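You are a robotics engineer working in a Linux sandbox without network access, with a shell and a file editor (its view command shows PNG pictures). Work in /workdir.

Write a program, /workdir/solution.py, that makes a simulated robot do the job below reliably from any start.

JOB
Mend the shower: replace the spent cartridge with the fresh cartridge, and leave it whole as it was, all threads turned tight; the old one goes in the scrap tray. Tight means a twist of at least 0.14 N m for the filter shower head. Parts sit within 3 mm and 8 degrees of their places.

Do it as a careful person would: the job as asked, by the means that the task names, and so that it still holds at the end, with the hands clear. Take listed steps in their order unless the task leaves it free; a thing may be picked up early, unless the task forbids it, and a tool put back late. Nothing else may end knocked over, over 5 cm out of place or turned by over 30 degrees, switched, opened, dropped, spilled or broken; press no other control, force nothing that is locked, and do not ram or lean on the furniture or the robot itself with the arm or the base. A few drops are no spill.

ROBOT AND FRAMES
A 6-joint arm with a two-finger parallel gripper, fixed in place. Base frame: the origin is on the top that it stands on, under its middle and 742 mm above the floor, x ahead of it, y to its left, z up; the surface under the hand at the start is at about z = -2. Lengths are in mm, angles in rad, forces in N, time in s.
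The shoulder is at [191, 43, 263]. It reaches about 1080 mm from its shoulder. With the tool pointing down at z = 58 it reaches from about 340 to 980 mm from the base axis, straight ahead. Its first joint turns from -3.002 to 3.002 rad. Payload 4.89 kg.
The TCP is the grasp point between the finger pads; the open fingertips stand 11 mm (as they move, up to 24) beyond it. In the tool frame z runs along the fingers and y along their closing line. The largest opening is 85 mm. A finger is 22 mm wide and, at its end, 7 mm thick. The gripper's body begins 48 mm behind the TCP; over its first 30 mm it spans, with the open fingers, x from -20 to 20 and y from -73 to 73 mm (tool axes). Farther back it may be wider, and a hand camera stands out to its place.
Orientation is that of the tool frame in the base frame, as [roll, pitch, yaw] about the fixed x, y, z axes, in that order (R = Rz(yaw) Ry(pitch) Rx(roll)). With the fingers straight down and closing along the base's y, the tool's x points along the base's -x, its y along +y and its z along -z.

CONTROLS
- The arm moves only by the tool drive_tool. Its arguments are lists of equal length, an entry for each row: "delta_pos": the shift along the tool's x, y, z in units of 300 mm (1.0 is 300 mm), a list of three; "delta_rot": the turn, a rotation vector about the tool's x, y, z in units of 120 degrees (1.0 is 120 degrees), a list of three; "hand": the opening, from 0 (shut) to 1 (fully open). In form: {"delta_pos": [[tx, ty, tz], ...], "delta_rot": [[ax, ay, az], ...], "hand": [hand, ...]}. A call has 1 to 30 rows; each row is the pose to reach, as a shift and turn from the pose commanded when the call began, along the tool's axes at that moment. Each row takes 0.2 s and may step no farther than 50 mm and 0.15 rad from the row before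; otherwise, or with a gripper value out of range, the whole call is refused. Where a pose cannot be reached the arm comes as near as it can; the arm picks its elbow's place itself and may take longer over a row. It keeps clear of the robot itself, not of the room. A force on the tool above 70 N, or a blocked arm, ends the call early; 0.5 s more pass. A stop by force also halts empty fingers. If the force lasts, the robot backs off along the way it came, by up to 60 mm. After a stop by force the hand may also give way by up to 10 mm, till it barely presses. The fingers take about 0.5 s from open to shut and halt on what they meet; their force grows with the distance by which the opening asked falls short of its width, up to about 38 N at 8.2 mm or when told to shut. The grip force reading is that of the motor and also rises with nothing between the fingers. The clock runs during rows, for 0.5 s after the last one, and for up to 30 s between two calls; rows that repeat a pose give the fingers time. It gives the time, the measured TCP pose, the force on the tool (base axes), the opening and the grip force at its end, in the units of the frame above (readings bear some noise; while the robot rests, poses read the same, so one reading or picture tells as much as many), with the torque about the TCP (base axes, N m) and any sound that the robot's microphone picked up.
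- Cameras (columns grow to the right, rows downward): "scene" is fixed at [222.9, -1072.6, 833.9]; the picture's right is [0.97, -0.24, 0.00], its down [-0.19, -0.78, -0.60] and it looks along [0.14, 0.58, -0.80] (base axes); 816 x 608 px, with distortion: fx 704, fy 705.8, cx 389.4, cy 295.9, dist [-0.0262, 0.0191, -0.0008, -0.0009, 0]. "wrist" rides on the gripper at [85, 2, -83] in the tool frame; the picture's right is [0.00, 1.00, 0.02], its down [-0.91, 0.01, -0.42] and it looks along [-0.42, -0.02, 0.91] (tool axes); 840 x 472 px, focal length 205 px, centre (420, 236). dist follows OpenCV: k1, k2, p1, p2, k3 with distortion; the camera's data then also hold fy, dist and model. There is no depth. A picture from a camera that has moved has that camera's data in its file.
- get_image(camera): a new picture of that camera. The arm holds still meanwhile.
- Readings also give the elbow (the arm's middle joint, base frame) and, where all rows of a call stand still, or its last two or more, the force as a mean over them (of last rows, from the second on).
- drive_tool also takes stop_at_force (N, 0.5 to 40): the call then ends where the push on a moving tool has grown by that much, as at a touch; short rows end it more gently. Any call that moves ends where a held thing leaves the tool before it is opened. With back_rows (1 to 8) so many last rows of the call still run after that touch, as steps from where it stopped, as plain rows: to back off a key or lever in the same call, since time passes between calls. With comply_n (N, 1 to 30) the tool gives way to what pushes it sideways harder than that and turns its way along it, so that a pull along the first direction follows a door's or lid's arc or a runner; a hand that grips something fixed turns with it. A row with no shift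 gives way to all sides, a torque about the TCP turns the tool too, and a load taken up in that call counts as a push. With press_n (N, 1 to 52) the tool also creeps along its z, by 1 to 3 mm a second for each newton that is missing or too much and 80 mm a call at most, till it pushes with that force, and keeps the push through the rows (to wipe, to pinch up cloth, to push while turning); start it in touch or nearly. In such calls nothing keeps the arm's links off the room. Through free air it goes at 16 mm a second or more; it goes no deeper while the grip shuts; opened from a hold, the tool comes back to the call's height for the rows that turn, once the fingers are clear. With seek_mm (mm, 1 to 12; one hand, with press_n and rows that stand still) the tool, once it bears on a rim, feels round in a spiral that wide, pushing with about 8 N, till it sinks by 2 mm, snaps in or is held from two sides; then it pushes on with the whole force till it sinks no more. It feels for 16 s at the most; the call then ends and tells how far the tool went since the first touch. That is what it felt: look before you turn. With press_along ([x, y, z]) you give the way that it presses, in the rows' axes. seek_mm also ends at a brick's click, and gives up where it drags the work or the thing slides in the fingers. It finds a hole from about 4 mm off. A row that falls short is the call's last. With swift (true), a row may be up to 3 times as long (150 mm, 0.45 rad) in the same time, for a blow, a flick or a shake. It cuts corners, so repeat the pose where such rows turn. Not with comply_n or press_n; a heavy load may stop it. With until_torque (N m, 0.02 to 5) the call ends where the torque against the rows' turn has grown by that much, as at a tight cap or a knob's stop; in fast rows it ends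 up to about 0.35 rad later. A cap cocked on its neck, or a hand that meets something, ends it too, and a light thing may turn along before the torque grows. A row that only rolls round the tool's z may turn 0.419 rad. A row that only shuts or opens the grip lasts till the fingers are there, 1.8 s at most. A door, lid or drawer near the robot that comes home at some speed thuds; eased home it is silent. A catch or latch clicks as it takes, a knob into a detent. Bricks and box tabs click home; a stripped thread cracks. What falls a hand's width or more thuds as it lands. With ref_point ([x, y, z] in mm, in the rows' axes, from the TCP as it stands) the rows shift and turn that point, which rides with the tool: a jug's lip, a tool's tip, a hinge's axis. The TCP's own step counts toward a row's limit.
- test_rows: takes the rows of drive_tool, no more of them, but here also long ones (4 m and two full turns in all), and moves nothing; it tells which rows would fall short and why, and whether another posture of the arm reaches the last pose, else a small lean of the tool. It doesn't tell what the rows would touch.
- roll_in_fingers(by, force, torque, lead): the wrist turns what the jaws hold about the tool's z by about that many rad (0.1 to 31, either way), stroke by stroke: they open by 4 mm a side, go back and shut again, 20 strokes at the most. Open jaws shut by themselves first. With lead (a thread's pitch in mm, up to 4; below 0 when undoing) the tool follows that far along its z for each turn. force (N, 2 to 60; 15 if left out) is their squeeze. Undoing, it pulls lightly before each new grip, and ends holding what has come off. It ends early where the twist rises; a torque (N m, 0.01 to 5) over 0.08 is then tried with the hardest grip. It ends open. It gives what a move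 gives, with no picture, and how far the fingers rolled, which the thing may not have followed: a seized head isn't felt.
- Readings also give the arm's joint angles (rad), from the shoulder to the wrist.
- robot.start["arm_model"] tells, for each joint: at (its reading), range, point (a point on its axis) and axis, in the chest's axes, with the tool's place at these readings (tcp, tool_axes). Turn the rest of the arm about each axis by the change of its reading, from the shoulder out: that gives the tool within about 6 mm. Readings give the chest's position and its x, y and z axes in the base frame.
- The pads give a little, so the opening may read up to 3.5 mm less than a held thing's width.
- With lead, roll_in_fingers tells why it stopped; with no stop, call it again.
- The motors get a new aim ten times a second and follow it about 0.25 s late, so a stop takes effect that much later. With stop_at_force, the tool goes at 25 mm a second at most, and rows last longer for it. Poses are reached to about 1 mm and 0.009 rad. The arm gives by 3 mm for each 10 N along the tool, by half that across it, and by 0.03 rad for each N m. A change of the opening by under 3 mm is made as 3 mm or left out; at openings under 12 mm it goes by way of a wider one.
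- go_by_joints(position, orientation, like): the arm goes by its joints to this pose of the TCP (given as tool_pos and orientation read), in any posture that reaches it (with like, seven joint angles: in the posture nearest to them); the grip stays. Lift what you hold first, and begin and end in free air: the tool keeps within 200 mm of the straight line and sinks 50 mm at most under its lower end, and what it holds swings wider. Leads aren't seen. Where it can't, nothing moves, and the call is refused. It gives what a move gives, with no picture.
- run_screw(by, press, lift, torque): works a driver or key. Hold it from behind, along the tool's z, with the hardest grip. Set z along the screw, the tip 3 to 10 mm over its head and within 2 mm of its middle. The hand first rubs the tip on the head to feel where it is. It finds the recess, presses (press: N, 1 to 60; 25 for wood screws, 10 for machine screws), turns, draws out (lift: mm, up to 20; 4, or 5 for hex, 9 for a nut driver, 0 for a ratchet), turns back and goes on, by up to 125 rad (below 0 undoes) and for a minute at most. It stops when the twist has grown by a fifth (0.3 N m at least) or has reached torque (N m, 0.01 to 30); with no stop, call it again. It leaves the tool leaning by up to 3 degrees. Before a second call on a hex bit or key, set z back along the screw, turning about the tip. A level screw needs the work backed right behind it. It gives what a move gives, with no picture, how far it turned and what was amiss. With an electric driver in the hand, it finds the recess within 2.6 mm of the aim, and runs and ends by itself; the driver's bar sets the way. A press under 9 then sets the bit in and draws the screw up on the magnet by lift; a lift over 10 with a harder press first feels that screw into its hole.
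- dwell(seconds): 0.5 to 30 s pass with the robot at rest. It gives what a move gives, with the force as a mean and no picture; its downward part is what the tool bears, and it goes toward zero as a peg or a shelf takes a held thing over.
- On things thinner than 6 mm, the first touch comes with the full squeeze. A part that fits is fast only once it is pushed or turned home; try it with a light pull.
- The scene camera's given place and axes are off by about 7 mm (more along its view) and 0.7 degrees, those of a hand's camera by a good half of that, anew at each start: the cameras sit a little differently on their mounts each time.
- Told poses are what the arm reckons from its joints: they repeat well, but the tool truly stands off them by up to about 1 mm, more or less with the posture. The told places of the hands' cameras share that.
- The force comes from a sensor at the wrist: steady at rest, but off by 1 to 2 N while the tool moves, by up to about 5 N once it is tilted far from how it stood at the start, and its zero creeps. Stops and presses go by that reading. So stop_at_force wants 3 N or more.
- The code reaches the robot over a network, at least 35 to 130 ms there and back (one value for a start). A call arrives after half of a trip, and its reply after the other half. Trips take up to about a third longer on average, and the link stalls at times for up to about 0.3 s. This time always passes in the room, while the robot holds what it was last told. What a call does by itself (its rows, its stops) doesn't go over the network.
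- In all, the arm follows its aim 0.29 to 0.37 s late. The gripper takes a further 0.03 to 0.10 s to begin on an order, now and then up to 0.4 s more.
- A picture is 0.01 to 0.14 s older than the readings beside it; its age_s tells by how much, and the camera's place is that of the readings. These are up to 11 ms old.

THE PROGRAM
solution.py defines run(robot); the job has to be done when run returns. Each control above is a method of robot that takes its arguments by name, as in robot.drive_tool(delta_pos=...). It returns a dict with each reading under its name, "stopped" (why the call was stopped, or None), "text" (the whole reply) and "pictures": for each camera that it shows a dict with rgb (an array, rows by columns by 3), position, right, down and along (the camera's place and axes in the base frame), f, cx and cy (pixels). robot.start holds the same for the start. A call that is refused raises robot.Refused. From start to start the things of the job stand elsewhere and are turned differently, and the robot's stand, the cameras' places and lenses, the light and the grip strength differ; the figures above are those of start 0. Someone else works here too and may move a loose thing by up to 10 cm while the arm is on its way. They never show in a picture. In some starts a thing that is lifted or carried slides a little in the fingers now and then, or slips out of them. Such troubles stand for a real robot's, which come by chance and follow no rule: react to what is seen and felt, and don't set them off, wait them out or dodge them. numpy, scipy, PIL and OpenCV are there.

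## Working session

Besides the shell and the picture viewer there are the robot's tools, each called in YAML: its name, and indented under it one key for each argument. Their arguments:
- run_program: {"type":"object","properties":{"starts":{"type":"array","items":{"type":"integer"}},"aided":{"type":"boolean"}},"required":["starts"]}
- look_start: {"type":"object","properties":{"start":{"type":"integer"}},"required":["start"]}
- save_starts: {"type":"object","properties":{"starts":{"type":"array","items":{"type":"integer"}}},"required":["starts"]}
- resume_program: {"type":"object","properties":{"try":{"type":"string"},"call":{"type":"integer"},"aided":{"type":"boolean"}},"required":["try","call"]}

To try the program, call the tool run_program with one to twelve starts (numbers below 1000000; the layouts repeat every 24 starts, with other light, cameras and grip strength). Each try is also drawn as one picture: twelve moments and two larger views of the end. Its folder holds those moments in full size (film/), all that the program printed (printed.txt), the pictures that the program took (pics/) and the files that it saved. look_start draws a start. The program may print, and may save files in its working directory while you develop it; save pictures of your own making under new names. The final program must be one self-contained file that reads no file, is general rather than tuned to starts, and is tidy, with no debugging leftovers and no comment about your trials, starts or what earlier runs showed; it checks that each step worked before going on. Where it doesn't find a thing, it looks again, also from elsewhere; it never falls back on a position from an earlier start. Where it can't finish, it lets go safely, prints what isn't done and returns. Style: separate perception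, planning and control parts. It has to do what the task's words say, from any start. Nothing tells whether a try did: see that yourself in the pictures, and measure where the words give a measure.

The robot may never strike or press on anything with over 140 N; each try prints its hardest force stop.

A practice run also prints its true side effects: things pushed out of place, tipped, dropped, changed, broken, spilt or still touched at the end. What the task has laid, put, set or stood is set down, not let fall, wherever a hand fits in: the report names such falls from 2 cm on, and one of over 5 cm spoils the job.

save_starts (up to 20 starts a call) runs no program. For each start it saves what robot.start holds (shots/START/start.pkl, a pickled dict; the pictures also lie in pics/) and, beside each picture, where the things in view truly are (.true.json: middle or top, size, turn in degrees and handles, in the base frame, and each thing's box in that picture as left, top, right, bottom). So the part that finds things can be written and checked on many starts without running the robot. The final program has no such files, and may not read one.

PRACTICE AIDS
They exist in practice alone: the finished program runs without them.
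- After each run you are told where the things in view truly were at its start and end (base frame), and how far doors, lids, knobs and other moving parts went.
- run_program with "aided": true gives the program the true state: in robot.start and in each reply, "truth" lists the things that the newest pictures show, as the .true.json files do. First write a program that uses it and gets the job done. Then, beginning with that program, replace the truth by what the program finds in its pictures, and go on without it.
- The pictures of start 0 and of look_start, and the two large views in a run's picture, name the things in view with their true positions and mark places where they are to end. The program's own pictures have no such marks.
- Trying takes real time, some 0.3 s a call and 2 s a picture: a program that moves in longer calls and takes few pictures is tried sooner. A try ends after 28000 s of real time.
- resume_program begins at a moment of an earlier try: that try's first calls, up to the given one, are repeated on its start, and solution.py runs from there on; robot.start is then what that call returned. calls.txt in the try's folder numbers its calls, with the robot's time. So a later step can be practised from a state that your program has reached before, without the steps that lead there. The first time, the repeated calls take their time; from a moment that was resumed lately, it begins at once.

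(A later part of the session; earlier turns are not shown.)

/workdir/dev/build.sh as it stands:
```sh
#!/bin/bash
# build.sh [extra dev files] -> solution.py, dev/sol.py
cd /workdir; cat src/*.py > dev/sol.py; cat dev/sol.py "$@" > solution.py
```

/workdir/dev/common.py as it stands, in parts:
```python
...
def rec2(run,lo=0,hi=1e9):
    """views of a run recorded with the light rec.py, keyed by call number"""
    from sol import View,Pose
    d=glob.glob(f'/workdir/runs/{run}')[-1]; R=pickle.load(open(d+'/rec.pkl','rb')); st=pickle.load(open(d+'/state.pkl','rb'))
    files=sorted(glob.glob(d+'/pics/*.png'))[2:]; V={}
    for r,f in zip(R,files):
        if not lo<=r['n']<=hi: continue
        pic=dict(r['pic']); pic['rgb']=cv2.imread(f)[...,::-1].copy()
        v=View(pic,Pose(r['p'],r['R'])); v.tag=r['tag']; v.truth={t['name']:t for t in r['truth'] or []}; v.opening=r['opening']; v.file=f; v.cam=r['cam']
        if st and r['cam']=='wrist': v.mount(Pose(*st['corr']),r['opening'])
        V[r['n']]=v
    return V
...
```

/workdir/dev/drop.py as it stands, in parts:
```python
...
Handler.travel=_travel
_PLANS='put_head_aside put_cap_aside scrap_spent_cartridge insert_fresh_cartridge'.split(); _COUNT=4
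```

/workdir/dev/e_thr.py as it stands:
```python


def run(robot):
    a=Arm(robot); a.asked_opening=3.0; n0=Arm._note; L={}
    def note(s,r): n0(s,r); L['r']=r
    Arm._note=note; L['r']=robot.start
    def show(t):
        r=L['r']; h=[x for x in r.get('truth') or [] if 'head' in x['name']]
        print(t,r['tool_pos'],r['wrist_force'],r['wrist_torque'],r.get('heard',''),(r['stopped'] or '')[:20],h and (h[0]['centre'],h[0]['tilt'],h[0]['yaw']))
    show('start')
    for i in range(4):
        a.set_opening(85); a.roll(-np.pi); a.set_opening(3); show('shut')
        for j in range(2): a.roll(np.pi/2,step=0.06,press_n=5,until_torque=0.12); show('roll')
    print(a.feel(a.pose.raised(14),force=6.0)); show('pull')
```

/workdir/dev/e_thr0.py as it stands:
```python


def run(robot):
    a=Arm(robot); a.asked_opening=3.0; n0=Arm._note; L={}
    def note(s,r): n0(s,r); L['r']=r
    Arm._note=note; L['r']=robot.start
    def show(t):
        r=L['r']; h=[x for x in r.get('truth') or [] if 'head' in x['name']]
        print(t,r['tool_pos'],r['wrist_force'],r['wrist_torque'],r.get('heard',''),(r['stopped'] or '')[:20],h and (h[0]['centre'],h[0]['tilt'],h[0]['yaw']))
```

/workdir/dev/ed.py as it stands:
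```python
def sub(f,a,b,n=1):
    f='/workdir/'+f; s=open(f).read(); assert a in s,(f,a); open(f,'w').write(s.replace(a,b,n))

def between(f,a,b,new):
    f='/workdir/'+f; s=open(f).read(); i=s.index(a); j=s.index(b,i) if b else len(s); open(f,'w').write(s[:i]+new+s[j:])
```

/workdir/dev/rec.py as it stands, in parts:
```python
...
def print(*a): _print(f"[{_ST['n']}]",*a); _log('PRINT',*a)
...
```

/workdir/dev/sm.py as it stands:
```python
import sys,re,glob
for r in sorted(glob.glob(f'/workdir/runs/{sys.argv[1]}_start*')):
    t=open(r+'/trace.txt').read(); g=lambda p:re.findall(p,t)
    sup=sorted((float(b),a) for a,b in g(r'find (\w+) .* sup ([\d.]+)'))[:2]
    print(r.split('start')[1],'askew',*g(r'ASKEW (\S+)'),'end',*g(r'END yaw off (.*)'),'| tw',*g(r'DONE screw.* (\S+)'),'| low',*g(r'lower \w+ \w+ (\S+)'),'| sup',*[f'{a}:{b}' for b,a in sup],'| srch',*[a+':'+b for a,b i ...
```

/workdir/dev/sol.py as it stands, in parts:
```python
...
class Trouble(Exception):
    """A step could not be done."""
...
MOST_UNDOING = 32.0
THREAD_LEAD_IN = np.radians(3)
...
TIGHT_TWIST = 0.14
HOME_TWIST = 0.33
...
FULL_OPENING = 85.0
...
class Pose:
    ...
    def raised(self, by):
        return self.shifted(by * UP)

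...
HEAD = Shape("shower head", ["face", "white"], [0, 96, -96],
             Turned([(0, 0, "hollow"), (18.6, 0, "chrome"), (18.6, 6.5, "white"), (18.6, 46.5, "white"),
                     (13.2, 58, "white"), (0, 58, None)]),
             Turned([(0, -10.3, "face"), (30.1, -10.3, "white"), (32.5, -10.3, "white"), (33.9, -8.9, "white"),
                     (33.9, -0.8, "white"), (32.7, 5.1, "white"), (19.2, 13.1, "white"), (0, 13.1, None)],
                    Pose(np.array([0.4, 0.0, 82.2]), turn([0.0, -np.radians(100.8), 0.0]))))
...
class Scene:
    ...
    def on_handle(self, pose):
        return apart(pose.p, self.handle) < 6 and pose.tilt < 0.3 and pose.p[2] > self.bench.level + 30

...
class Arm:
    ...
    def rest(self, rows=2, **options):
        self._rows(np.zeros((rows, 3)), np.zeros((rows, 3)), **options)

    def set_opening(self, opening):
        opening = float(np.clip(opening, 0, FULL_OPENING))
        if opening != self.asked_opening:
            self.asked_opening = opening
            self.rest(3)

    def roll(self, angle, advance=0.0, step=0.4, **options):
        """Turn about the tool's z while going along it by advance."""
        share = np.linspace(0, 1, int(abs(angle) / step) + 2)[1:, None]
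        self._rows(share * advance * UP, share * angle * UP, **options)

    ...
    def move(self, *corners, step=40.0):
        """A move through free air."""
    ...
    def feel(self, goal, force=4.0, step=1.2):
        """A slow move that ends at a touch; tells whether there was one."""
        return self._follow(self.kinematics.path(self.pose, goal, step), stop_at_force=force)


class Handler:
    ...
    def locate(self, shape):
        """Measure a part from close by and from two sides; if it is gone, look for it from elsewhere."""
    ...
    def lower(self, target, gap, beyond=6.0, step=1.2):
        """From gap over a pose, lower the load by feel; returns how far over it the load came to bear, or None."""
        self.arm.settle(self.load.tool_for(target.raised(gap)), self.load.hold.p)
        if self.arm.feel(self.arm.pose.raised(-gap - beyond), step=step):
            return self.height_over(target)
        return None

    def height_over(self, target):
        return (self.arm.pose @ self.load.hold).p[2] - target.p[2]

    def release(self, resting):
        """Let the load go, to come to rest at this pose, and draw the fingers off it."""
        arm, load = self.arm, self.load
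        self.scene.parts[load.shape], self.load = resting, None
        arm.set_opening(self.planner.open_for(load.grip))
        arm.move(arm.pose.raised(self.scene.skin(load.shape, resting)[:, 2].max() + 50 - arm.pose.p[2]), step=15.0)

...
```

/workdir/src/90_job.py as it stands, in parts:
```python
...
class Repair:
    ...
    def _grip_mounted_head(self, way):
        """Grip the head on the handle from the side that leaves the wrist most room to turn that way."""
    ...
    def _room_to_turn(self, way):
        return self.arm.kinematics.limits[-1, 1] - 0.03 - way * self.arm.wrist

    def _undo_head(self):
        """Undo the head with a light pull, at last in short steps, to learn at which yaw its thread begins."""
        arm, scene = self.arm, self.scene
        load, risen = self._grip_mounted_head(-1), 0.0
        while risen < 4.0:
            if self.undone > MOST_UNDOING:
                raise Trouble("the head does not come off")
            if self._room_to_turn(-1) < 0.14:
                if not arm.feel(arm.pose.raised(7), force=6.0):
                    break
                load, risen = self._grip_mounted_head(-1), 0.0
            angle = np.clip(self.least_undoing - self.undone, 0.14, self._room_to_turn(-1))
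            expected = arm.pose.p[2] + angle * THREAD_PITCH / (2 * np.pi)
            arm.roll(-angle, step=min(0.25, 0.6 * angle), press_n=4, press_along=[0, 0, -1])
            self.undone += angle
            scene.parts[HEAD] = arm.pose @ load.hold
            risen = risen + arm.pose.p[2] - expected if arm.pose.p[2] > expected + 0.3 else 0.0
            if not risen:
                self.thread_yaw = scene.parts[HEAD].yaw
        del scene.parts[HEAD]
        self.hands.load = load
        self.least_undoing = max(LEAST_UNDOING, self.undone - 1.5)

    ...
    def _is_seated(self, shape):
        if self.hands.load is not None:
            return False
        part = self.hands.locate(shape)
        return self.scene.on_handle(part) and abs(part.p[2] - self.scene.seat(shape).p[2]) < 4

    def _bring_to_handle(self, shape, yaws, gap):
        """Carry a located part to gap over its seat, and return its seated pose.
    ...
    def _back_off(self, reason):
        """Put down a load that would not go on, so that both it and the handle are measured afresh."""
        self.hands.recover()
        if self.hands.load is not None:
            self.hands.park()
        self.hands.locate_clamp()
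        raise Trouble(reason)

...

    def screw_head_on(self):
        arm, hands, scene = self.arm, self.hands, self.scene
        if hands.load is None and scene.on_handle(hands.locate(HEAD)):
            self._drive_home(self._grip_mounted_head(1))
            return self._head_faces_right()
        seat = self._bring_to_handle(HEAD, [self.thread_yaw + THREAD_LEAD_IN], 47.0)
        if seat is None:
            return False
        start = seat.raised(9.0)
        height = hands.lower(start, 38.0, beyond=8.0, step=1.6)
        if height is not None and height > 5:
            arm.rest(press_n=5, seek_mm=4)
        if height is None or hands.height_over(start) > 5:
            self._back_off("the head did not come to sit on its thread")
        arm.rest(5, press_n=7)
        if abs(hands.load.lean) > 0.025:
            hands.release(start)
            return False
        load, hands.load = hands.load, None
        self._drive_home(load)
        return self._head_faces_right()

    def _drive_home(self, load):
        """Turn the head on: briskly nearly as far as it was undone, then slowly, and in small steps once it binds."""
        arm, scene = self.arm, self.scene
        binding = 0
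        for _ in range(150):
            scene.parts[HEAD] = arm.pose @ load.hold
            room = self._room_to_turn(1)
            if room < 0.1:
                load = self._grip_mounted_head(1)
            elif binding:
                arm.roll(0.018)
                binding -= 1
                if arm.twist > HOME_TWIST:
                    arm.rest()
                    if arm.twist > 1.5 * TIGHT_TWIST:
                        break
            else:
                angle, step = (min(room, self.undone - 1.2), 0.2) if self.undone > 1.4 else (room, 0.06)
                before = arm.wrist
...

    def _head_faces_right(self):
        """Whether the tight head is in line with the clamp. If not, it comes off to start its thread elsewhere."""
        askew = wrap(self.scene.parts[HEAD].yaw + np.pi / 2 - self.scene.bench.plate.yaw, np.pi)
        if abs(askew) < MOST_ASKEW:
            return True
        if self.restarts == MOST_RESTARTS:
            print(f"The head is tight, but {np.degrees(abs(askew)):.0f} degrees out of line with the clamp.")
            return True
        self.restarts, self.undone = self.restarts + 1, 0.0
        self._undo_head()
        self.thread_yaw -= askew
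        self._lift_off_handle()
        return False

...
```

resume_program:
  try: "024_start25"
  call: 313
  aided: true

```text
start 25: the program ran to its end; ended at 665 s after 21 calls; force stops 0; side effects: sh head is still touched; picture: runs/027_start25/film.png
truly, at the start (base frame, mm): clamped shower handle middle [286.0, -462.0, 55.0], turned -72.0 degrees; fresh cartridge middle [312.0, -246.0, 44.0], turned -10.0 degrees; filter shower head middle [286.0, -462.0, 164.0], turned 120.0 degrees; scrap tray top [207.0, -790.0, 3.0], turned 134.0 degrees; shower kit board middle [270.0, -545.0, 10.0], turned -93.0 degrees; shower filter leaflet middle [549.0, -573.0, 124.0], turned -93.0 degrees
truly, at the end (base frame, mm): clamped shower handle middle [286.0, -462.0, 55.0], turned -72.0 degrees; filter shower head middle [286.0, -462.0, 172.0], turned 15.0 degrees; spent cartridge middle [201.0, -799.0, 15.0], turned 58.0 degrees; scrap tray top [206.0, -787.0, 3.0], turned 133.0 degrees; shower kit board middle [270.0, -545.0, 10.0], turned -93.0 degrees; shower filter leaflet middle [549.0, -573.0, 124.0], turned -93.0 degrees; scrap tray middle [206.0, -787.0, 14.0], turned 133.0 degrees
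start [284.8, -462.5, 203.3] [-0.4, 0.8, 5.9] [-0.04, 0.02, 0.06]   ([287.0, -463.0, 162.0], 0, 16.0)
shut [285.0, -462.3, 201.6] [0.0, 0.0, 0.3] [-0.01, 0.12, -0.01]   ([287.0, -462.0, 162.0], 0, 16.0)
roll [284.9, -462.3, 201.8] [-0.6, 1.7, 5.1] [0.08, 0.08, 0.08]   ([285.0, -463.0, 163.0], 1, -74.0)
roll [285.8, -462.8, 202.0] [0.5, 1.0, 7.4] [0.07, 0.16, 0.07]   ([285.0, -463.0, 162.0], 0, -164.0)
shut [285.0, -462.3, 199.4] [0.4, 0.4, 0.5] [-0.05, 0.1, -0.01]   ([285.0, -463.0, 163.0], 1, -164.0)
roll [285.5, -462.9, 199.2] [0.1, 1.2, 4.6] [0.18, 0.09, 0.03]   ([285.0, -462.0, 162.0], 0, 106.0)
roll [285.4, -462.6, 199.1] [-0.3, -0.8, 5.3] [-0.06, -0.06, 0.02]   ([287.0, -462.0, 162.0], 0, 16.0)
shut [285.6, -462.9, 197.5] [0.1, 0.5, 2.6] [0.01, 0.08, 0.01]   ([287.0, -461.0, 162.0], 0, 16.0)
roll [284.8, -462.7, 197.5] [0.1, 1.8, 5.4] [0.0, 0.08, 0.07]   ([286.0, -463.0, 162.0], 0, -74.0)
roll [285.6, -462.2, 197.7] [0.6, 1.0, 5.5] [-0.04, 0.04, 0.05]   ([285.0, -463.0, 162.0], 0, -164.0)
shut [285.8, -462.2, 195.9] [0.4, -0.1, 0.3] [0.04, 0.1, -0.01]   ([285.0, -463.0, 163.0], 0, -164.0)
roll [285.5, -463.3, 196.1] [0.4, 0.9, 5.0] [0.03, 0.12, 0.07]   ([285.0, -462.0, 163.0], 1, 106.0)
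roll [285.5, -463.1, 195.9] [0.5, 1.0, 5.3] [0.0, -0.04, 0.06]   ([287.0, -461.0, 162.0], 0, 16.0)
True
pull [284.9, -463.8, 203.8] [-1.4, -3.2, -0.8] [-0.03, 0.03, -0.01]  stopped in row 10: t ([286.0, -462.0, 172.0], 0, 15.0)
```

```bash
cd /workdir; cp dev/e_thr0.py dev/e_thr.py; cat >> dev/e_thr.py <<'E'
    print(a.feel(a.pose.raised(5),force=5.0)); show('pull')
    print(a.feel(a.pose.raised(-9),force=4.0)); show('down')
    a.rest(press_n=5,seek_mm=2); show('seek'); print([(k,v) for k,v in L['r'].items() if 'seek' in k or 'touch' in k or 'felt' in k])
    print(a.feel(a.pose.raised(7),force=5.0)); show('pull')
E
dev/build.sh dev/e_thr.py
```

```text
(no output)
```

resume_program:
  try: "024_start25"
  call: 279
  aided: true

```text
start 25: the program ran to its end; ended at 522 s after 4 calls; force stops 0; side effects: sh head is still touched; picture: runs/028_start25/film.png
truly, at the start (base frame, mm): clamped shower handle middle [286.0, -462.0, 55.0], turned -72.0 degrees; fresh cartridge middle [312.0, -246.0, 44.0], turned -10.0 degrees; filter shower head middle [286.0, -462.0, 164.0], turned 120.0 degrees; scrap tray top [207.0, -790.0, 3.0], turned 134.0 degrees; shower kit board middle [270.0, -545.0, 10.0], turned -93.0 degrees; shower filter leaflet middle [549.0, -573.0, 124.0], turned -93.0 degrees
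truly, at the end (base frame, mm): clamped shower handle middle [286.0, -462.0, 55.0], turned -72.0 degrees; filter shower head middle [285.0, -462.0, 173.0], turned 48.0 degrees; spent cartridge middle [201.0, -799.0, 15.0], turned 58.0 degrees; scrap tray top [206.0, -787.0, 3.0], turned 133.0 degrees; shower kit board middle [270.0, -545.0, 10.0], turned -93.0 degrees; shower filter leaflet middle [549.0, -573.0, 124.0], turned -93.0 degrees; scrap tray middle [206.0, -787.0, 14.0], turned 133.0 degrees
False
pull [285.6, -462.3, 208.9] [0.3, 0.2, -0.6] [-0.01, 0.08, 0.0]   ([285.0, -461.0, 178.0], 4, 48.0)
True
down [285.9, -462.5, 203.9] [0.2, 0.6, 0.1] [-0.1, 0.05, 0.01]  stopped in row 8: th ([286.0, -462.0, 173.0], 4, 48.0)
seek [285.3, -462.0, 202.3] [6.5, -1.0, 1.3] [0.01, 0.07, -0.01]   ([286.0, -462.0, 173.0], 0, 47.0)
[('the tool went since the first touch', [-0.6, 0.7, -1.7])]
True
pull [284.9, -462.0, 202.4] [0.1, -0.1, 0.3] [0.08, 0.07, 0.02]  stopped in row 4: th ([285.0, -462.0, 173.0], 0, 48.0)
```

```bash
cd /workdir && PYTHONPATH=dev python - <<'E'
from ed import *
J='src/90_job.py'
between(J,'    def screw_head_on(','    def _head_faces_right','''    def screw_head_on(self):
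        hands, scene = self.hands, self.scene
        if hands.load is None and scene.on_handle(hands.locate(HEAD)):
            hands.load = self._grip_mounted_head(1)
            del scene.parts[HEAD]
            if not self._head_is_fast(16.0):
                self._back_off("the head sat loose on the handle")
        else:
            seat = self._bring_to_handle(HEAD, [self.thread_yaw + THREAD_LEAD_IN], 47.0)
            if seat is None:
                return False
            if not self._start_thread(seat.raised(9.0)):
                self._back_off("the head's thread did not take")
            if abs(hands.load.lean) > 0.025:
                hands.release(seat.raised(9.0))
                return False
        load, hands.load = hands.load, None
        self._drive_home(load)
        return self._head_faces_right()

    def _start_thread(self, start):
        """Set the head on its thread, feeling round if it catches on the rim; tells whether the thread took."""
        arm, hands = self.arm, self.hands
        hands.lower(start, 38.0, beyond=8.0, step=1.6)
        for width in (0, 2, 4):
            if width:
                arm.feel(arm.pose.raised(-12))
                arm.rest(press_n=5, seek_mm=width)
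            if self._head_is_fast(7.0):
                return hands.height_over(start) < 6
        return False

    def _drive_home(self, load):
        """Turn the head on: briskly nearly as far as it was undone, then slowly, and in small steps once it binds."""
        arm, scene = self.arm, self.scene
        turned, binding = 0.0, 0
        while True:
            scene.parts[HEAD] = arm.pose @ load.hold
            room = self._room_to_turn(1)
            if turned > MOST_UNDOING:
                raise Trouble("the head does not come tight")
            if room < 0.1:
                load = self._grip_mounted_head(1)
                turned += 0.1
            elif binding:
                arm.roll(0.01)
                binding -= 1
                if arm.twist > HOME_TWIST:
                    arm.rest()
                    if arm.twist > 1.5 * TIGHT_TWIST:
                        break
            else:
                angle, step = (min(room, self.undone - 1.2), 0.2) if self.undone > 1.4 else (room, 0.06)
                before = arm.wrist
                arm.roll(min(angle, 28 * step), step=step, press_n=5, until_torque=0.12)
                self.undone -= arm.wrist - before
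                turned += max(arm.wrist - before, 0.5)
                binding = 70 * bool(arm.stopped)
        arm.set_opening(FULL_OPENING)
        arm.move(arm.pose.raised(70), step=15.0)
        if not self._is_seated(HEAD):
            raise Trouble("the head came tight short of its seat")

''')
sub(J,"                if not arm.feel(arm.pose.raised(7), force=6.0):","                if not self._head_is_fast(7.0):")
sub(J,'''    def _undo_head(self):''','''    def _head_is_fast(self, rise):
        """Whether the gripped head holds against a light pull."""
        return self.arm.feel(self.arm.pose.raised(rise), force=6.0)

    def _undo_head(self):''')
sub('dev/common.py',"sorted(glob.glob(d+'/pics/*.png'))[2:]","sorted(glob.glob(d+'/pics/*.png'),key=lambda f:int(f.split('/')[-1].split('_')[0]))[2:]")
sub('dev/drop.py',"insert_fresh_cartridge'.split(); _COUNT=4","insert_fresh_cartridge refit_cap screw_head_on put_head_aside insert_fresh_cartridge'.split(); _COUNT=2")
E
dev/build.sh dev/rec.py dev/drop.py; rm -rf runs/024_start25/pics/[0-9][0-9][0-9][0-9]_*
```

```text
(no output)
```

run_program:
  starts: [25,36,38,39,40,43,46,47,48,50]
  aided: true

```text
start 25: the program ran to its end; ended at 540 s after 269 calls; force stops 0; side effects: sh spent was dropped, not set down; picture: runs/029_start25/film.png
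truly, at the start (base frame, mm): clamped shower handle middle [286.0, -462.0, 55.0], turned -72.0 degrees; fresh cartridge middle [312.0, -246.0, 44.0], turned -10.0 degrees; filter shower head middle [286.0, -462.0, 164.0], turned 120.0 degrees; scrap tray top [207.0, -790.0, 3.0], turned 134.0 degrees; shower kit board middle [270.0, -545.0, 10.0], turned -93.0 degrees; shower filter leaflet middle [549.0, -573.0, 124.0], turned -93.0 degrees
truly, at the end (base frame, mm): clamped shower handle middle [286.0, -461.0, 55.0], turned -72.0 degrees; fresh cartridge middle [312.0, -246.0, 44.0], turned -10.0 degrees; sieve cap middle [174.0, -529.0, 5.0], turned -85.0 degrees; filter shower head middle [288.0, -610.0, 59.0], turned 47.0 degrees; spent cartridge middle [283.0, -572.0, 11.0], turned 131.0 degrees; scrap tray top [207.0, -790.0, 3.0], turned 134.0 degrees; scrap tray middle [207.0, -790.0, 14.0], turned 134.0 degrees
[176] Trying again: the spent cartridge did not come along (stopped in row 9: the held thing left the tool; the commanded pose is now the measured one).
[200] Trying again: injected drop in scrap_spent_cartridge.
[226] Trying again: the hand cannot get at the spent cartridge.
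[240] Trying again: the hand cannot get at the spent cartridge.
[254] Trying again: the hand cannot get at the spent cartridge.
[268] Stopped because the hand cannot get at the spent cartridge. Not done: scrap spent cartridge, insert fresh cartridge, refit cap, screw head on.

start 36: the program ran to its end; ended at 489 s after 279 calls; force stops 0; side effects: none; picture: runs/029_start36/film.png
truly, at the start (base frame, mm): clamped shower handle middle [332.0, -405.0, 51.0], turned -80.0 degrees; fresh cartridge middle [411.0, -182.0, 40.0], turned 47.0 degrees; filter shower head middle [332.0, -405.0, 152.0], turned -80.0 degrees; scrap tray top [456.0, -699.0, 2.0], turned 32.0 degrees; shower kit board middle [420.0, -463.0, 8.0], turned -77.0 degrees
truly, at the end (base frame, mm): clamped shower handle middle [332.0, -405.0, 51.0], turned -80.0 degrees; fresh cartridge middle [357.0, -298.0, 31.0], turned 18.0 degrees; sieve cap middle [437.0, -320.0, 4.0], turned -65.0 degrees; filter shower head middle [405.0, -528.0, 55.0], turned 61.0 degrees; spent cartridge middle [442.0, -694.0, 13.0], turned -73.0 degrees; scrap tray top [456.0, -699.0, 2.0], turned 32.0 degrees; shower kit board middle [420.0, -464.0, 8.0], turned -77.0 degrees; shower filter leaflet middle [692.0, -352.0, 123.0], turned -77.0 degrees
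[241] Trying again: injected drop in insert_fresh_cartridge.
[257] Trying again: the hand cannot get at the fresh cartridge.
[262] Trying again: the hand cannot get at the fresh cartridge.
[267] Trying again: the hand cannot get at the fresh cartridge.
[272] Trying again: the hand cannot get at the fresh cartridge.
[277] Stopped because the hand cannot get at the fresh cartridge. Not done: insert fresh cartridge, refit cap, screw head on.

start 38: the program ran to its end; ended at 1467 s after 818 calls; force stops 0; side effects: none; picture: runs/029_start38/film.png
truly, at the start (base frame, mm): clamped shower handle middle [310.0, -372.0, 54.0], turned -56.0 degrees; fresh cartridge middle [325.0, -241.0, 43.0], turned -149.0 degrees; filter shower head middle [310.0, -372.0, 161.0], turned 129.0 degrees; scrap tray top [374.0, -695.0, 3.0], turned -97.0 degrees; scrap tray middle [374.0, -695.0, 13.0], turned -97.0 degrees; shower kit board middle [385.0, -448.0, 9.0], turned -82.0 degrees
truly, at the end (base frame, mm): clamped shower handle middle [311.0, -371.0, 54.0], turned -57.0 degrees; filter shower head middle [311.0, -371.0, 159.0], turned -75.0 degrees; spent cartridge middle [374.0, -697.0, 14.0], turned 174.0 degrees; scrap tray top [374.0, -697.0, 3.0], turned -96.0 degrees; shower kit board middle [385.0, -448.0, 9.0], turned -82.0 degrees; shower filter leaflet middle [663.0, -386.0, 124.0], turned -82.0 degrees
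[158] Trying again: injected drop in put_cap_aside.
[186] Trying again: injected drop in scrap_spent_cartridge.
[440] REDO
[471] Trying again: the head's thread did not take.
[608] REDO
[738] REDO
[817] The head is tight, but 20 degrees out of line with the clamp.
[817] The shower is mended.

start 39: the program ran to its end; ended at 910 s after 367 calls; force stops 0; side effects: sh spent was dropped, not set down; picture: runs/029_start39/film.png
truly, at the start (base frame, mm): clamped shower handle middle [342.0, -354.0, 59.0], turned -147.0 degrees; fresh cartridge middle [358.0, -233.0, 47.0], turned -150.0 degrees; filter shower head middle [342.0, -354.0, 170.0], turned 161.0 degrees; scrap tray top [423.0, -706.0, 6.0], turned -129.0 degrees; shower filter leaflet middle [670.0, -409.0, 127.0], turned -80.0 degrees; shower kit board middle [376.0, -466.0, 13.0], turned -78.0 degrees
truly, at the end (base frame, mm): clamped shower handle middle [342.0, -354.0, 59.0], turned -148.0 degrees; fresh cartridge middle [358.0, -233.0, 47.0], turned -150.0 degrees; sieve cap middle [329.0, -626.0, 8.0], turned 93.0 degrees; filter shower head middle [344.0, -498.0, 63.0], turned -120.0 degrees; spent cartridge middle [587.0, -611.0, 6.0], turned 12.0 degrees; scrap tray top [423.0, -706.0, 6.0], turned -129.0 degrees; scrap tray middle [423.0, -706.0, 17.0], turned -129.0 degrees; shower kit board middle [377.0, -466.0, 13.0], turned -78.0 degrees
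[32] Trying again: the head is not seen on the handle.
[65] Trying again: the head is not seen on the handle.
[285] Trying again: injected drop in scrap_spent_cartridge.
[310] Trying again: the hand cannot get at the spent cartridge.
[324] Trying again: the hand cannot get at the spent cartridge.
[338] Trying again: the hand cannot get at the spent cartridge.
[352] Trying again: the hand cannot get at the spent cartridge.
[366] Stopped because the hand cannot get at the spent cartridge. Not done: scrap spent cartridge, insert fresh cartridge, refit cap, screw head on.

start 40: the program ran to its end; ended at 976 s after 458 calls; force stops 0; side effects: none; picture: runs/029_start40/film.png
truly, at the start (base frame, mm): clamped shower handle middle [258.0, -548.0, 56.0], turned -128.0 degrees; fresh cartridge middle [325.0, -258.0, 45.0], turned -105.0 degrees; filter shower head middle [258.0, -548.0, 164.0], turned -79.0 degrees; scrap tray top [249.0, -763.0, 4.0], turned -100.0 degrees
truly, at the end (base frame, mm): clamped shower handle middle [258.0, -548.0, 56.0], turned -128.0 degrees; filter shower head middle [258.0, -548.0, 164.0], turned -132.0 degrees; spent cartridge middle [251.0, -759.0, 16.0], turned -87.0 degrees; scrap tray top [251.0, -766.0, 4.0], turned -102.0 degrees; shower kit board middle [290.0, -515.0, 11.0], turned -88.0 degrees; scrap tray middle [251.0, -766.0, 14.0], turned -102.0 degrees; shower filter leaflet middle [575.0, -539.0, 125.0], turned -88.0 degrees
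[110] Trying again: injected drop in put_head_aside.
[138] Trying again: injected drop in put_cap_aside.
[230] Trying again: the sieve cap is no longer where it was.
[457] The shower is mended.

start 43: the program ran to its end; ended at 1116 s after 656 calls; force stops 0; side effects: none; picture: runs/029_start43/film.png
truly, at the start (base frame, mm): clamped shower handle middle [224.0, -464.0, 61.0], turned -123.0 degrees; fresh cartridge middle [280.0, -315.0, 50.0], turned -139.0 degrees; filter shower head middle [224.0, -464.0, 166.0], turned -123.0 degrees; scrap tray top [161.0, -788.0, 9.0], turned 121.0 degrees; shower kit board middle [230.0, -565.0, 16.0], turned -97.0 degrees
truly, at the end (base frame, mm): clamped shower handle middle [224.0, -464.0, 61.0], turned -124.0 degrees; filter shower head middle [224.0, -464.0, 166.0], turned -137.0 degrees; spent cartridge middle [150.0, -771.0, 21.0], turned -89.0 degrees; scrap tray top [163.0, -788.0, 9.0], turned 122.0 degrees; shower kit board middle [230.0, -565.0, 16.0], turned -97.0 degrees; shower filter leaflet middle [501.0, -633.0, 130.0], turned -98.0 degrees
[144] Trying again: injected drop in put_cap_aside.
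[194] Trying again: injected drop in insert_fresh_cartridge.
[377] REDO
[480] REDO
[590] REDO
[655] The head is tight, but 14 degrees out of line with the clamp.
[655] The shower is mended.

start 46: the program ran to its end; ended at 578 s after 312 calls; force stops 0; side effects: sh head was dropped, not set down; picture: runs/029_start46/film.png
truly, at the start (base frame, mm): clamped shower handle middle [314.0, -452.0, 56.0], turned -95.0 degrees; fresh cartridge middle [295.0, -327.0, 45.0], turned 77.0 degrees; filter shower head middle [314.0, -452.0, 159.0], turned -95.0 degrees; scrap tray top [338.0, -674.0, 5.0], turned 8.0 degrees; shower kit board middle [339.0, -444.0, 12.0], turned -83.0 degrees; shower filter leaflet middle [635.0, -449.0, 126.0], turned -84.0 degrees
truly, at the end (base frame, mm): clamped shower handle middle [313.0, -453.0, 56.0], turned -95.0 degrees; fresh cartridge middle [313.0, -453.0, 92.0], turned 78.0 degrees; sieve cap middle [313.0, -453.0, 135.0], turned 162.0 degrees; filter shower head middle [364.0, -498.0, 30.0], turned 131.0 degrees; spent cartridge middle [341.0, -683.0, 16.0], turned -81.0 degrees; scrap tray top [338.0, -674.0, 5.0], turned 8.0 degrees; shower kit board middle [339.0, -444.0, 12.0], turned -83.0 degrees; shower filter leaflet middle [635.0, -449.0, 126.0], turned -84.0 degrees; scrap tray middle [338.0, -674.0, 16.0], turned 8.0 degrees
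[192] Trying again: injected drop in insert_fresh_cartridge.
[264] Trying again: injected drop in screw_head_on.
[285] Trying again: the fingers met something on their way round the shower head.
[294] Trying again: the hand cannot get at the shower head.
[299] Trying again: the hand cannot get at the shower head.
[304] Trying again: the hand cannot get at the shower head.
[310] Stopped because the hand cannot get at the shower head. Not done: screw head on.

start 47: the program ran to its end; ended at 1610 s after 857 calls; force stops 0; side effects: none; picture: runs/029_start47/film.png
truly, at the start (base frame, mm): clamped shower handle middle [405.0, -424.0, 62.0], turned -62.0 degrees; fresh cartridge middle [343.0, -275.0, 51.0], turned -21.0 degrees; filter shower head middle [405.0, -424.0, 171.0], turned -62.0 degrees; scrap tray top [459.0, -715.0, 9.0], turned 126.0 degrees; shower kit board middle [416.0, -485.0, 16.0], turned -78.0 degrees
truly, at the end (base frame, mm): clamped shower handle middle [405.0, -424.0, 62.0], turned -61.0 degrees; filter shower head middle [405.0, -424.0, 171.0], turned -126.0 degrees; spent cartridge middle [460.0, -716.0, 21.0], turned 50.0 degrees; scrap tray top [460.0, -716.0, 9.0], turned 126.0 degrees; shower kit board middle [417.0, -485.0, 16.0], turned -78.0 degrees; shower filter leaflet middle [682.0, -401.0, 130.0], turned -79.0 degrees
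[235] Trying again: injected drop in scrap_spent_cartridge.
[296] Trying again: a move was cut short (stopped in row 4: the held thing left the tool; the commanded pose is now the measured one).
[350] Trying again: injected drop in refit_cap.
[393] Trying again: the fingers met something on their way round the sieve cap.
[555] REDO
[674] REDO
[794] REDO
[856] The head is tight, but 65 degrees out of line with the clamp.
[856] The shower is mended.

start 48: the program ran to its end; ended at 1372 s after 746 calls; force stops 0; side effects: none; picture: runs/029_start48/film.png
truly, at the start (base frame, mm): clamped shower handle middle [453.0, -541.0, 60.0], turned -90.0 degrees; fresh cartridge middle [377.0, -238.0, 49.0], turned 118.0 degrees; filter shower head middle [453.0, -541.0, 165.0], turned 108.0 degrees; scrap tray top [406.0, -730.0, 10.0], turned -121.0 degrees; blue pyjama top middle [263.0, 52.0, 32.0], its own corners (two of the hem, then the upper outer ends) [[313.0, -37.0, 1.0], [299.0, 54.0, 0.0], [321.0, 133.0, 2.0], [176.0, 1.0, -1.0]], the middle of its top edge [206.0, 138.0, 9.0], 23% lying open
truly, at the end (base frame, mm): clamped shower handle middle [453.0, -540.0, 60.0], turned -90.0 degrees; filter shower head middle [453.0, -540.0, 164.0], turned -110.0 degrees; spent cartridge middle [404.0, -732.0, 21.0], turned -61.0 degrees; scrap tray top [408.0, -731.0, 10.0], turned -122.0 degrees; shower filter leaflet middle [665.0, -455.0, 131.0], turned -79.0 degrees; shower kit board middle [383.0, -488.0, 16.0], turned -81.0 degrees; scrap tray middle [408.0, -731.0, 21.0], turned -122.0 degrees
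[186] Trying again: injected drop in insert_fresh_cartridge.
[234] Trying again: injected drop in refit_cap.
[429] REDO
[546] REDO
[670] REDO
[745] The head is tight, but 20 degrees out of line with the clamp.
[745] The shower is mended.

start 50: the program ran to its end; ended at 743 s after 370 calls; force stops 0; side effects: none; picture: runs/029_start50/film.png
truly, at the start (base frame, mm): clamped shower handle middle [935.0, 80.0, -47.0], turned 75.0 degrees; fresh cartridge middle [940.0, -182.0, -58.0], turned 49.0 degrees; filter shower head middle [935.0, 80.0, 62.0], turned -64.0 degrees; scrap tray top [932.0, 321.0, -99.0], turned 139.0 degrees; brown hand towel middle [300.0, 16.0, 2.0], its own corners [[416.0, 277.0, 2.0], [104.0, 219.0, 2.0], [187.0, -236.0, 2.0], [499.0, -177.0, 2.0]], 100% lying open
truly, at the end (base frame, mm): clamped shower handle middle [935.0, 81.0, -47.0], turned 75.0 degrees; filter shower head middle [935.0, 81.0, 60.0], turned 80.0 degrees; spent cartridge middle [916.0, 315.0, -87.0], turned 34.0 degrees; scrap tray top [932.0, 321.0, -99.0], turned 139.0 degrees; shower kit board middle [928.0, 64.0, -92.0], turned 99.0 degrees; shower filter leaflet middle [653.0, 26.0, 22.0], turned 98.0 degrees; scrap tray middle [932.0, 321.0, -87.0], turned 139.0 degrees
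[142] Trying again: injected drop in insert_fresh_cartridge.
[169] Trying again: injected drop in insert_fresh_cartridge.
[267] Trying again: the head's thread did not take.
[369] The shower is mended.
```

```bash
cd /workdir && python dev/sm.py 029
```

```text
25 askew end -61.0 | tw | low -1.6 -2.0 | sup shower:1.16 shower:1.19 | srch fresh:1.13 spent:1.16 spent:1.15 | slid shower | real 686
36 askew end -39.0 | tw | low -0.6 -1.4 -9.1 | sup spent:1.11 fresh:1.14 | srch fresh:1.16 fresh:1.24 | slid spent | real 673
38 askew -18.8 -17.8 -15.1 -19.5 end -18.0 | tw 0.59 | low -1.2 -5.5 None -0.9 0.1 0.3 -3.8 0.2 0.2 -0.0 | sup shower:1.11 shower:1.13 | srch fresh:0.90 sieve:1.30 spent:1.23 | slid spent shower | real 1924
39 askew end 28.0 | tw | low 0.3 -0.9 | sup shower:1.02 shower:1.03 | srch fresh:None fresh:None fresh:None fresh:1.08 fresh:None fresh:1.07 fresh:None fresh:1.22 | slid | real 1124
40 askew -4.6 end -4.0 | tw 0.38 | low -9.6 None -1.8 -2.5 -0.4 -2.7 -0.2 -3.7 -1.1 -0.6 | sup sieve:0.0 shower:1.02 | srch fresh:1.17 shower:1.32 sieve:1.26 sieve:None sieve:None sieve:None sieve:1.20 sieve:1.21 | slid spent sieve shower | real 1211
43 askew -13.2 -17.6 -16.3 -14.1 end -13.0 | tw 0.51 | low -0.7 -9.2 None -0.6 0.1 -0.1 -0.2 -2.1 | sup shower:1.1 shower:1.16 | srch fresh:1.17 sieve:1.21 fresh:1.35 | slid spent | real 1458
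46 askew end 46.0 | tw | low -1.4 -1.4 -10.3 None -1.5 | sup shower:1.08 shower:1.17 | srch fresh:1.25 fresh:1.35 shower:1.36 | slid shower spent | real 709
47 askew -19.0 -17.6 -13.8 -65.2 end -65.0 | tw 0.49 | low -1.9 -1.6 -11.8 None -1.2 1.1 -0.5 0.7 -0.5 -1.1 | sup fresh:0.9 fresh:0.92 | srch fresh:None fresh:None fresh:None fresh:1.10 spent:1.28 fresh:1.21 sieve:1.38 sieve:1.20 | slid sieve | real 2057
48 askew -17.7 -12.4 -14.2 -19.8 end -20.0 | tw 0.55 | low -2.6 -1.9 -10.2 None -1.6 -3.4 -2.5 -1.3 -3.1 | sup shower:0.99 shower:1.02 | srch fresh:1.12 fresh:1.24 sieve:1.09 | slid shower spent | real 1775
50 askew 5.2 end 5.0 | tw 0.55 | low -1.2 -1.2 -10.2 None -0.5 33.3 -1.1 33.3 | sup shower:1.06 shower:1.12 | srch fresh:1.28 fresh:1.31 fresh:1.31 | slid spent | real 943
```

```bash
cd /workdir && wc -l src/*.py && cat src/90_job.py
```

```text
   28 src/00_head.py
   55 src/05_const.py
   95 src/10_geom.py
  179 src/20_view.py
   64 src/25_calib.py
  132 src/30_shapes.py
  152 src/35_fit.py
  297 src/40_scene.py
  106 src/50_kin.py
  259 src/55_plan.py
   82 src/70_arm.py
  220 src/75_hands.py
  292 src/90_job.py
 1961 total
# ======================================================================================
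# The job
# ======================================================================================

class Repair:
    """The steps of the repair. Each is repeated till a look or a feel shows that it is done."""

    def __init__(self, arm):
        self.arm = arm
        self.hands = Handler(arm)
        self.scene = None
        self.undone = 0.0
        self.least_undoing = LEAST_UNDOING
        self.restarts = 0
        self.thread_yaw = None

    def survey(self):
        self.hands.survey()
        self.scene = self.hands.scene
        self.thread_yaw = self.scene.parts[HEAD].yaw
        return True

    def _grip_mounted_head(self, way):
        """Grip the head on the handle from the side that leaves the wrist most room to turn that way."""
        arm, kinematics, scene, grip = self.arm, self.arm.kinematics, self.scene, GRIPS[HEAD][0]
        head = upright(at_height(scene.handle, scene.parts[HEAD].p[2]), scene.parts[HEAD].yaw)
        place = head.apply((grip.level * scene.scale + grip.depth) * UP)
        sides = filter(kinematics.reaches, (Pose(place, pointing_down(head.yaw + flip)) for flip in (0, np.pi)))
        tool = min(sides, key=lambda side: way * kinematics.solve(side)[0][-1], default=None)
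        if tool is None:
            raise Trouble("the head is out of the arm's reach")
        arm.set_opening(FULL_OPENING)
        if np.linalg.norm(arm.pose.p - place) < 8 and arm.pose.tilt > np.pi - 0.03:
            arm.roll(kinematics.solve(tool)[0][-1] - kinematics.solve(arm.pose)[0][-1])
            arm.settle(tool)
        else:
            self.hands.reach_round(HEAD, grip, tool)
        self.hands.clasp(HEAD, grip)
        return Load.taken(HEAD, grip, head, arm.pose)

    def _room_to_turn(self, way):
        return self.arm.kinematics.limits[-1, 1] - 0.03 - way * self.arm.wrist

    def _head_is_fast(self, rise):
        """Whether the gripped head holds against a light pull."""
        return self.arm.feel(self.arm.pose.raised(rise), force=6.0)

    def _undo_head(self):
        """Undo the head with a light pull, at last in short steps, to learn at which yaw its thread begins."""
        arm, scene = self.arm, self.scene
        load, risen = self._grip_mounted_head(-1), 0.0
        while risen < 4.0:
            if self.undone > MOST_UNDOING:
                raise Trouble("the head does not come off")
            if self._room_to_turn(-1) < 0.14:
                if not self._head_is_fast(7.0):
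                    break
                load, risen = self._grip_mounted_head(-1), 0.0
            angle = np.clip(self.least_undoing - self.undone, 0.14, self._room_to_turn(-1))
            expected = arm.pose.p[2] + angle * THREAD_PITCH / (2 * np.pi)
            arm.roll(-angle, step=min(0.25, 0.6 * angle), press_n=4, press_along=[0, 0, -1])
            self.undone += angle
            scene.parts[HEAD] = arm.pose @ load.hold
            risen = risen + arm.pose.p[2] - expected if arm.pose.p[2] > expected + 0.3 else 0.0
            if not risen:
                self.thread_yaw = scene.parts[HEAD].yaw
        del scene.parts[HEAD]
        self.hands.load = load
        self.least_undoing = max(LEAST_UNDOING, self.undone - 1.5)

    def _lift_off_handle(self):
        self.hands.lift(max(5.0, -self.hands.height_over(self.scene.over_handle(CLEAR_LEVEL))))

    def unscrew_head(self):
        scene = self.scene
        if scene.on_handle(self.hands.locate(HEAD)):
            self._undo_head()
        scene.parts.update({CAP: scene.seat(CAP), SPENT: scene.seat(SPENT)})
        return True

    def _put_aside(self, shape):
        hands = self.hands
        if hands.load is None:
            if not self.scene.on_handle(hands.locate(shape)):
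                return True
            hands.pick(shape, lambda load: 100 * abs(load.lean))
        if self.scene.on_handle(self.arm.pose @ hands.load.hold):
            self._lift_off_handle()
        hands.park()
        return False

    def put_head_aside(self):
        return self._put_aside(HEAD)

    def put_cap_aside(self):
        return self._put_aside(CAP)

    def scrap_spent_cartridge(self):
        hands, scene, bench = self.hands, self.scene, self.scene.bench
        if hands.load is None:
            part = hands.locate(SPENT)
            if not scene.on_handle(part) and not scene.in_tray(SPENT):
                hands.locate_tray()
            if scene.in_tray(SPENT):
                return True
            leans = hands.planner.laying_leans(SPENT) or [0.0]
            hands.pick(SPENT, lambda load: 200 * np.abs(np.subtract(leans, load.lean)).min())
            if scene.on_handle(part):
                hands.lift(-hands.height_over(scene.over_handle(MOUTH_LEVEL + 8)))
        target = hands.planner.into_tray(hands.load, self.arm.wrist)
        if bench.tray_has_moved(hands.carry_over(target, 85.0)):
            hands.locate_tray()
            target = hands.planner.into_tray(hands.load, self.arm.wrist)
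            hands.carry_over(target, 40.0)
        hands.set_down(target)
        return False

    def _is_seated(self, shape):
        if self.hands.load is not None:
            return False
        part = self.hands.locate(shape)
        return self.scene.on_handle(part) and abs(part.p[2] - self.scene.seat(shape).p[2]) < 4

    def _bring_to_handle(self, shape, yaws, gap):
        """Carry a located part to gap over its seat, and return its seated pose.

        If the hand can't seat it in the hold that it got, it is stood on the mat instead.
        """
        hands, planner = self.hands, self.hands.planner
        if hands.load is None:
            hands.pick(shape, lambda load: 200 * abs(load.lean) + planner.unwieldiness(load, yaws[0]))
            hands.lift(10.0)
        seat = planner.onto_handle(hands.load, yaws, self.arm.wrist)
        if seat is None:
            hands.park()
        elif self.scene.handle_has_moved([hands.carry_over(seat, gap)]):
            hands.locate_clamp()
            seat = Pose(self.scene.seat(shape).p, seat.R)
            hands.carry_over(seat, gap)
        return seat

    def _back_off(self, reason):
        """Put down a load that would not go on, so that both it and the handle are measured afresh."""
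        self.hands.recover()
        if self.hands.load is not None:
            self.hands.park()
        self.hands.locate_clamp()
        raise Trouble(reason)

    def insert_fresh_cartridge(self):
        arm, hands, scene = self.arm, self.hands, self.scene
        if self._is_seated(FRESH):
            return True
        depth = scene.scale * (MOUTH_LEVEL - SEAT_LEVELS[FRESH])
        seat = self._bring_to_handle(FRESH, Planner.YAWS, depth + 6)
        if seat is not None:
            if hands.lower(seat.raised(depth), 6.0, beyond=10.0) is not None:
                arm.rest(press_n=5, seek_mm=4)
            if not arm.feel(arm.pose.raised(7 - hands.height_over(seat)), force=10.0, step=4.0):
                arm.feel(arm.pose.raised(-12))
            if abs(hands.height_over(seat)) > 15:
                self._back_off("the fresh cartridge did not go into the handle")
            hands.release(seat)
        return False

    def refit_cap(self):
        hands = self.hands
        if self._is_seated(CAP):
            return True
        seat = self._bring_to_handle(CAP, Planner.YAWS, 11.0)
        if seat is not None:
            height = hands.lower(seat, 11.0)
            if height is not None and height > 3:
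                self.arm.rest(press_n=4, seek_mm=3)
            if hands.height_over(seat) > 3:
                self._back_off("the sieve cap did not go onto the cartridge")
            hands.release(seat)
        return False

    def screw_head_on(self):
        hands, scene = self.hands, self.scene
        if hands.load is None and scene.on_handle(hands.locate(HEAD)):
            hands.load = self._grip_mounted_head(1)
            del scene.parts[HEAD]
            if not self._head_is_fast(16.0):
                self._back_off("the head sat loose on the handle")
        else:
            seat = self._bring_to_handle(HEAD, [self.thread_yaw + THREAD_LEAD_IN], 47.0)
            if seat is None:
                return False
            if not self._start_thread(seat.raised(9.0)):
                self._back_off("the head's thread did not take")
            if abs(hands.load.lean) > 0.025:
                hands.release(seat.raised(9.0))
                return False
        load, hands.load = hands.load, None
        self._drive_home(load)
        return self._head_faces_right()

    def _start_thread(self, start):
        """Set the head on its thread, feeling round if it catches on the rim; tells whether the thread took."""
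        arm, hands = self.arm, self.hands
        hands.lower(start, 38.0, beyond=8.0, step=1.6)
        for width in (0, 2, 4):
            if width:
                arm.feel(arm.pose.raised(-12))
                arm.rest(press_n=5, seek_mm=width)
            if self._head_is_fast(7.0):
                return hands.height_over(start) < 6
        return False

    def _drive_home(self, load):
        """Turn the head on: briskly nearly as far as it was undone, then slowly, and in small steps once it binds."""
        arm, scene = self.arm, self.scene
        turned, binding = 0.0, 0
        while True:
            scene.parts[HEAD] = arm.pose @ load.hold
            room = self._room_to_turn(1)
            if turned > MOST_UNDOING:
                raise Trouble("the head does not come tight")
            if room < 0.1:
                load = self._grip_mounted_head(1)
                turned += 0.1
            elif binding:
                arm.roll(0.01)
                binding -= 1
                if arm.twist > HOME_TWIST:
                    arm.rest()
                    if arm.twist > 1.5 * TIGHT_TWIST:
                        break
            else:
                angle, step = (min(room, self.undone - 1.2), 0.2) if self.undone > 1.4 else (room, 0.06)
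                before = arm.wrist
                arm.roll(min(angle, 28 * step), step=step, press_n=5, until_torque=0.12)
                self.undone -= arm.wrist - before
                turned += max(arm.wrist - before, 0.5)
                binding = 70 * bool(arm.stopped)
        arm.set_opening(FULL_OPENING)
        arm.move(arm.pose.raised(70), step=15.0)
        if not self._is_seated(HEAD):
            raise Trouble("the head came tight short of its seat")

    def _head_faces_right(self):
        """Whether the tight head is in line with the clamp. If not, it comes off to start its thread elsewhere."""
        askew = wrap(self.scene.parts[HEAD].yaw + np.pi / 2 - self.scene.bench.plate.yaw, np.pi)
        if abs(askew) < MOST_ASKEW:
            return True
        if self.restarts == MOST_RESTARTS:
            print(f"The head is tight, but {np.degrees(abs(askew)):.0f} degrees out of line with the clamp.")
            return True
        self.restarts, self.undone = self.restarts + 1, 0.0
        self._undo_head()
        self.thread_yaw -= askew
        self._lift_off_handle()
        return False

    def _carry_out(self, step):
        mishaps = 0
        for _ in range(14):
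            try:
                if step():
                    return
            except Trouble as trouble:
                mishaps += 1
                if mishaps > 5:
                    raise
                print(f"Trying again: {trouble}.")
                if self.scene is not None:
                    self.hands.recover()
        raise Trouble("it did not work out")

    def run(self):
        steps = [self.survey, self.unscrew_head, self.put_head_aside, self.put_cap_aside, self.scrap_spent_cartridge,
                 self.insert_fresh_cartridge, self.refit_cap, self.screw_head_on]
        for done, step in enumerate(steps):
            try:
                self._carry_out(step)
            except Trouble as trouble:
                undone = ", ".join(step.__name__.replace("_", " ") for step in steps[done:])
                print(f"Stopped because {trouble}. Not done: {undone}.")
                break
        else:
            print("The shower is mended.")
        try:
            if self.scene is not None:
                self.hands.withdraw()
        except Trouble as trouble:
            print(f"The hand could not withdraw: {trouble}.")


def run(robot):
    Repair(Arm(robot)).run()
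```

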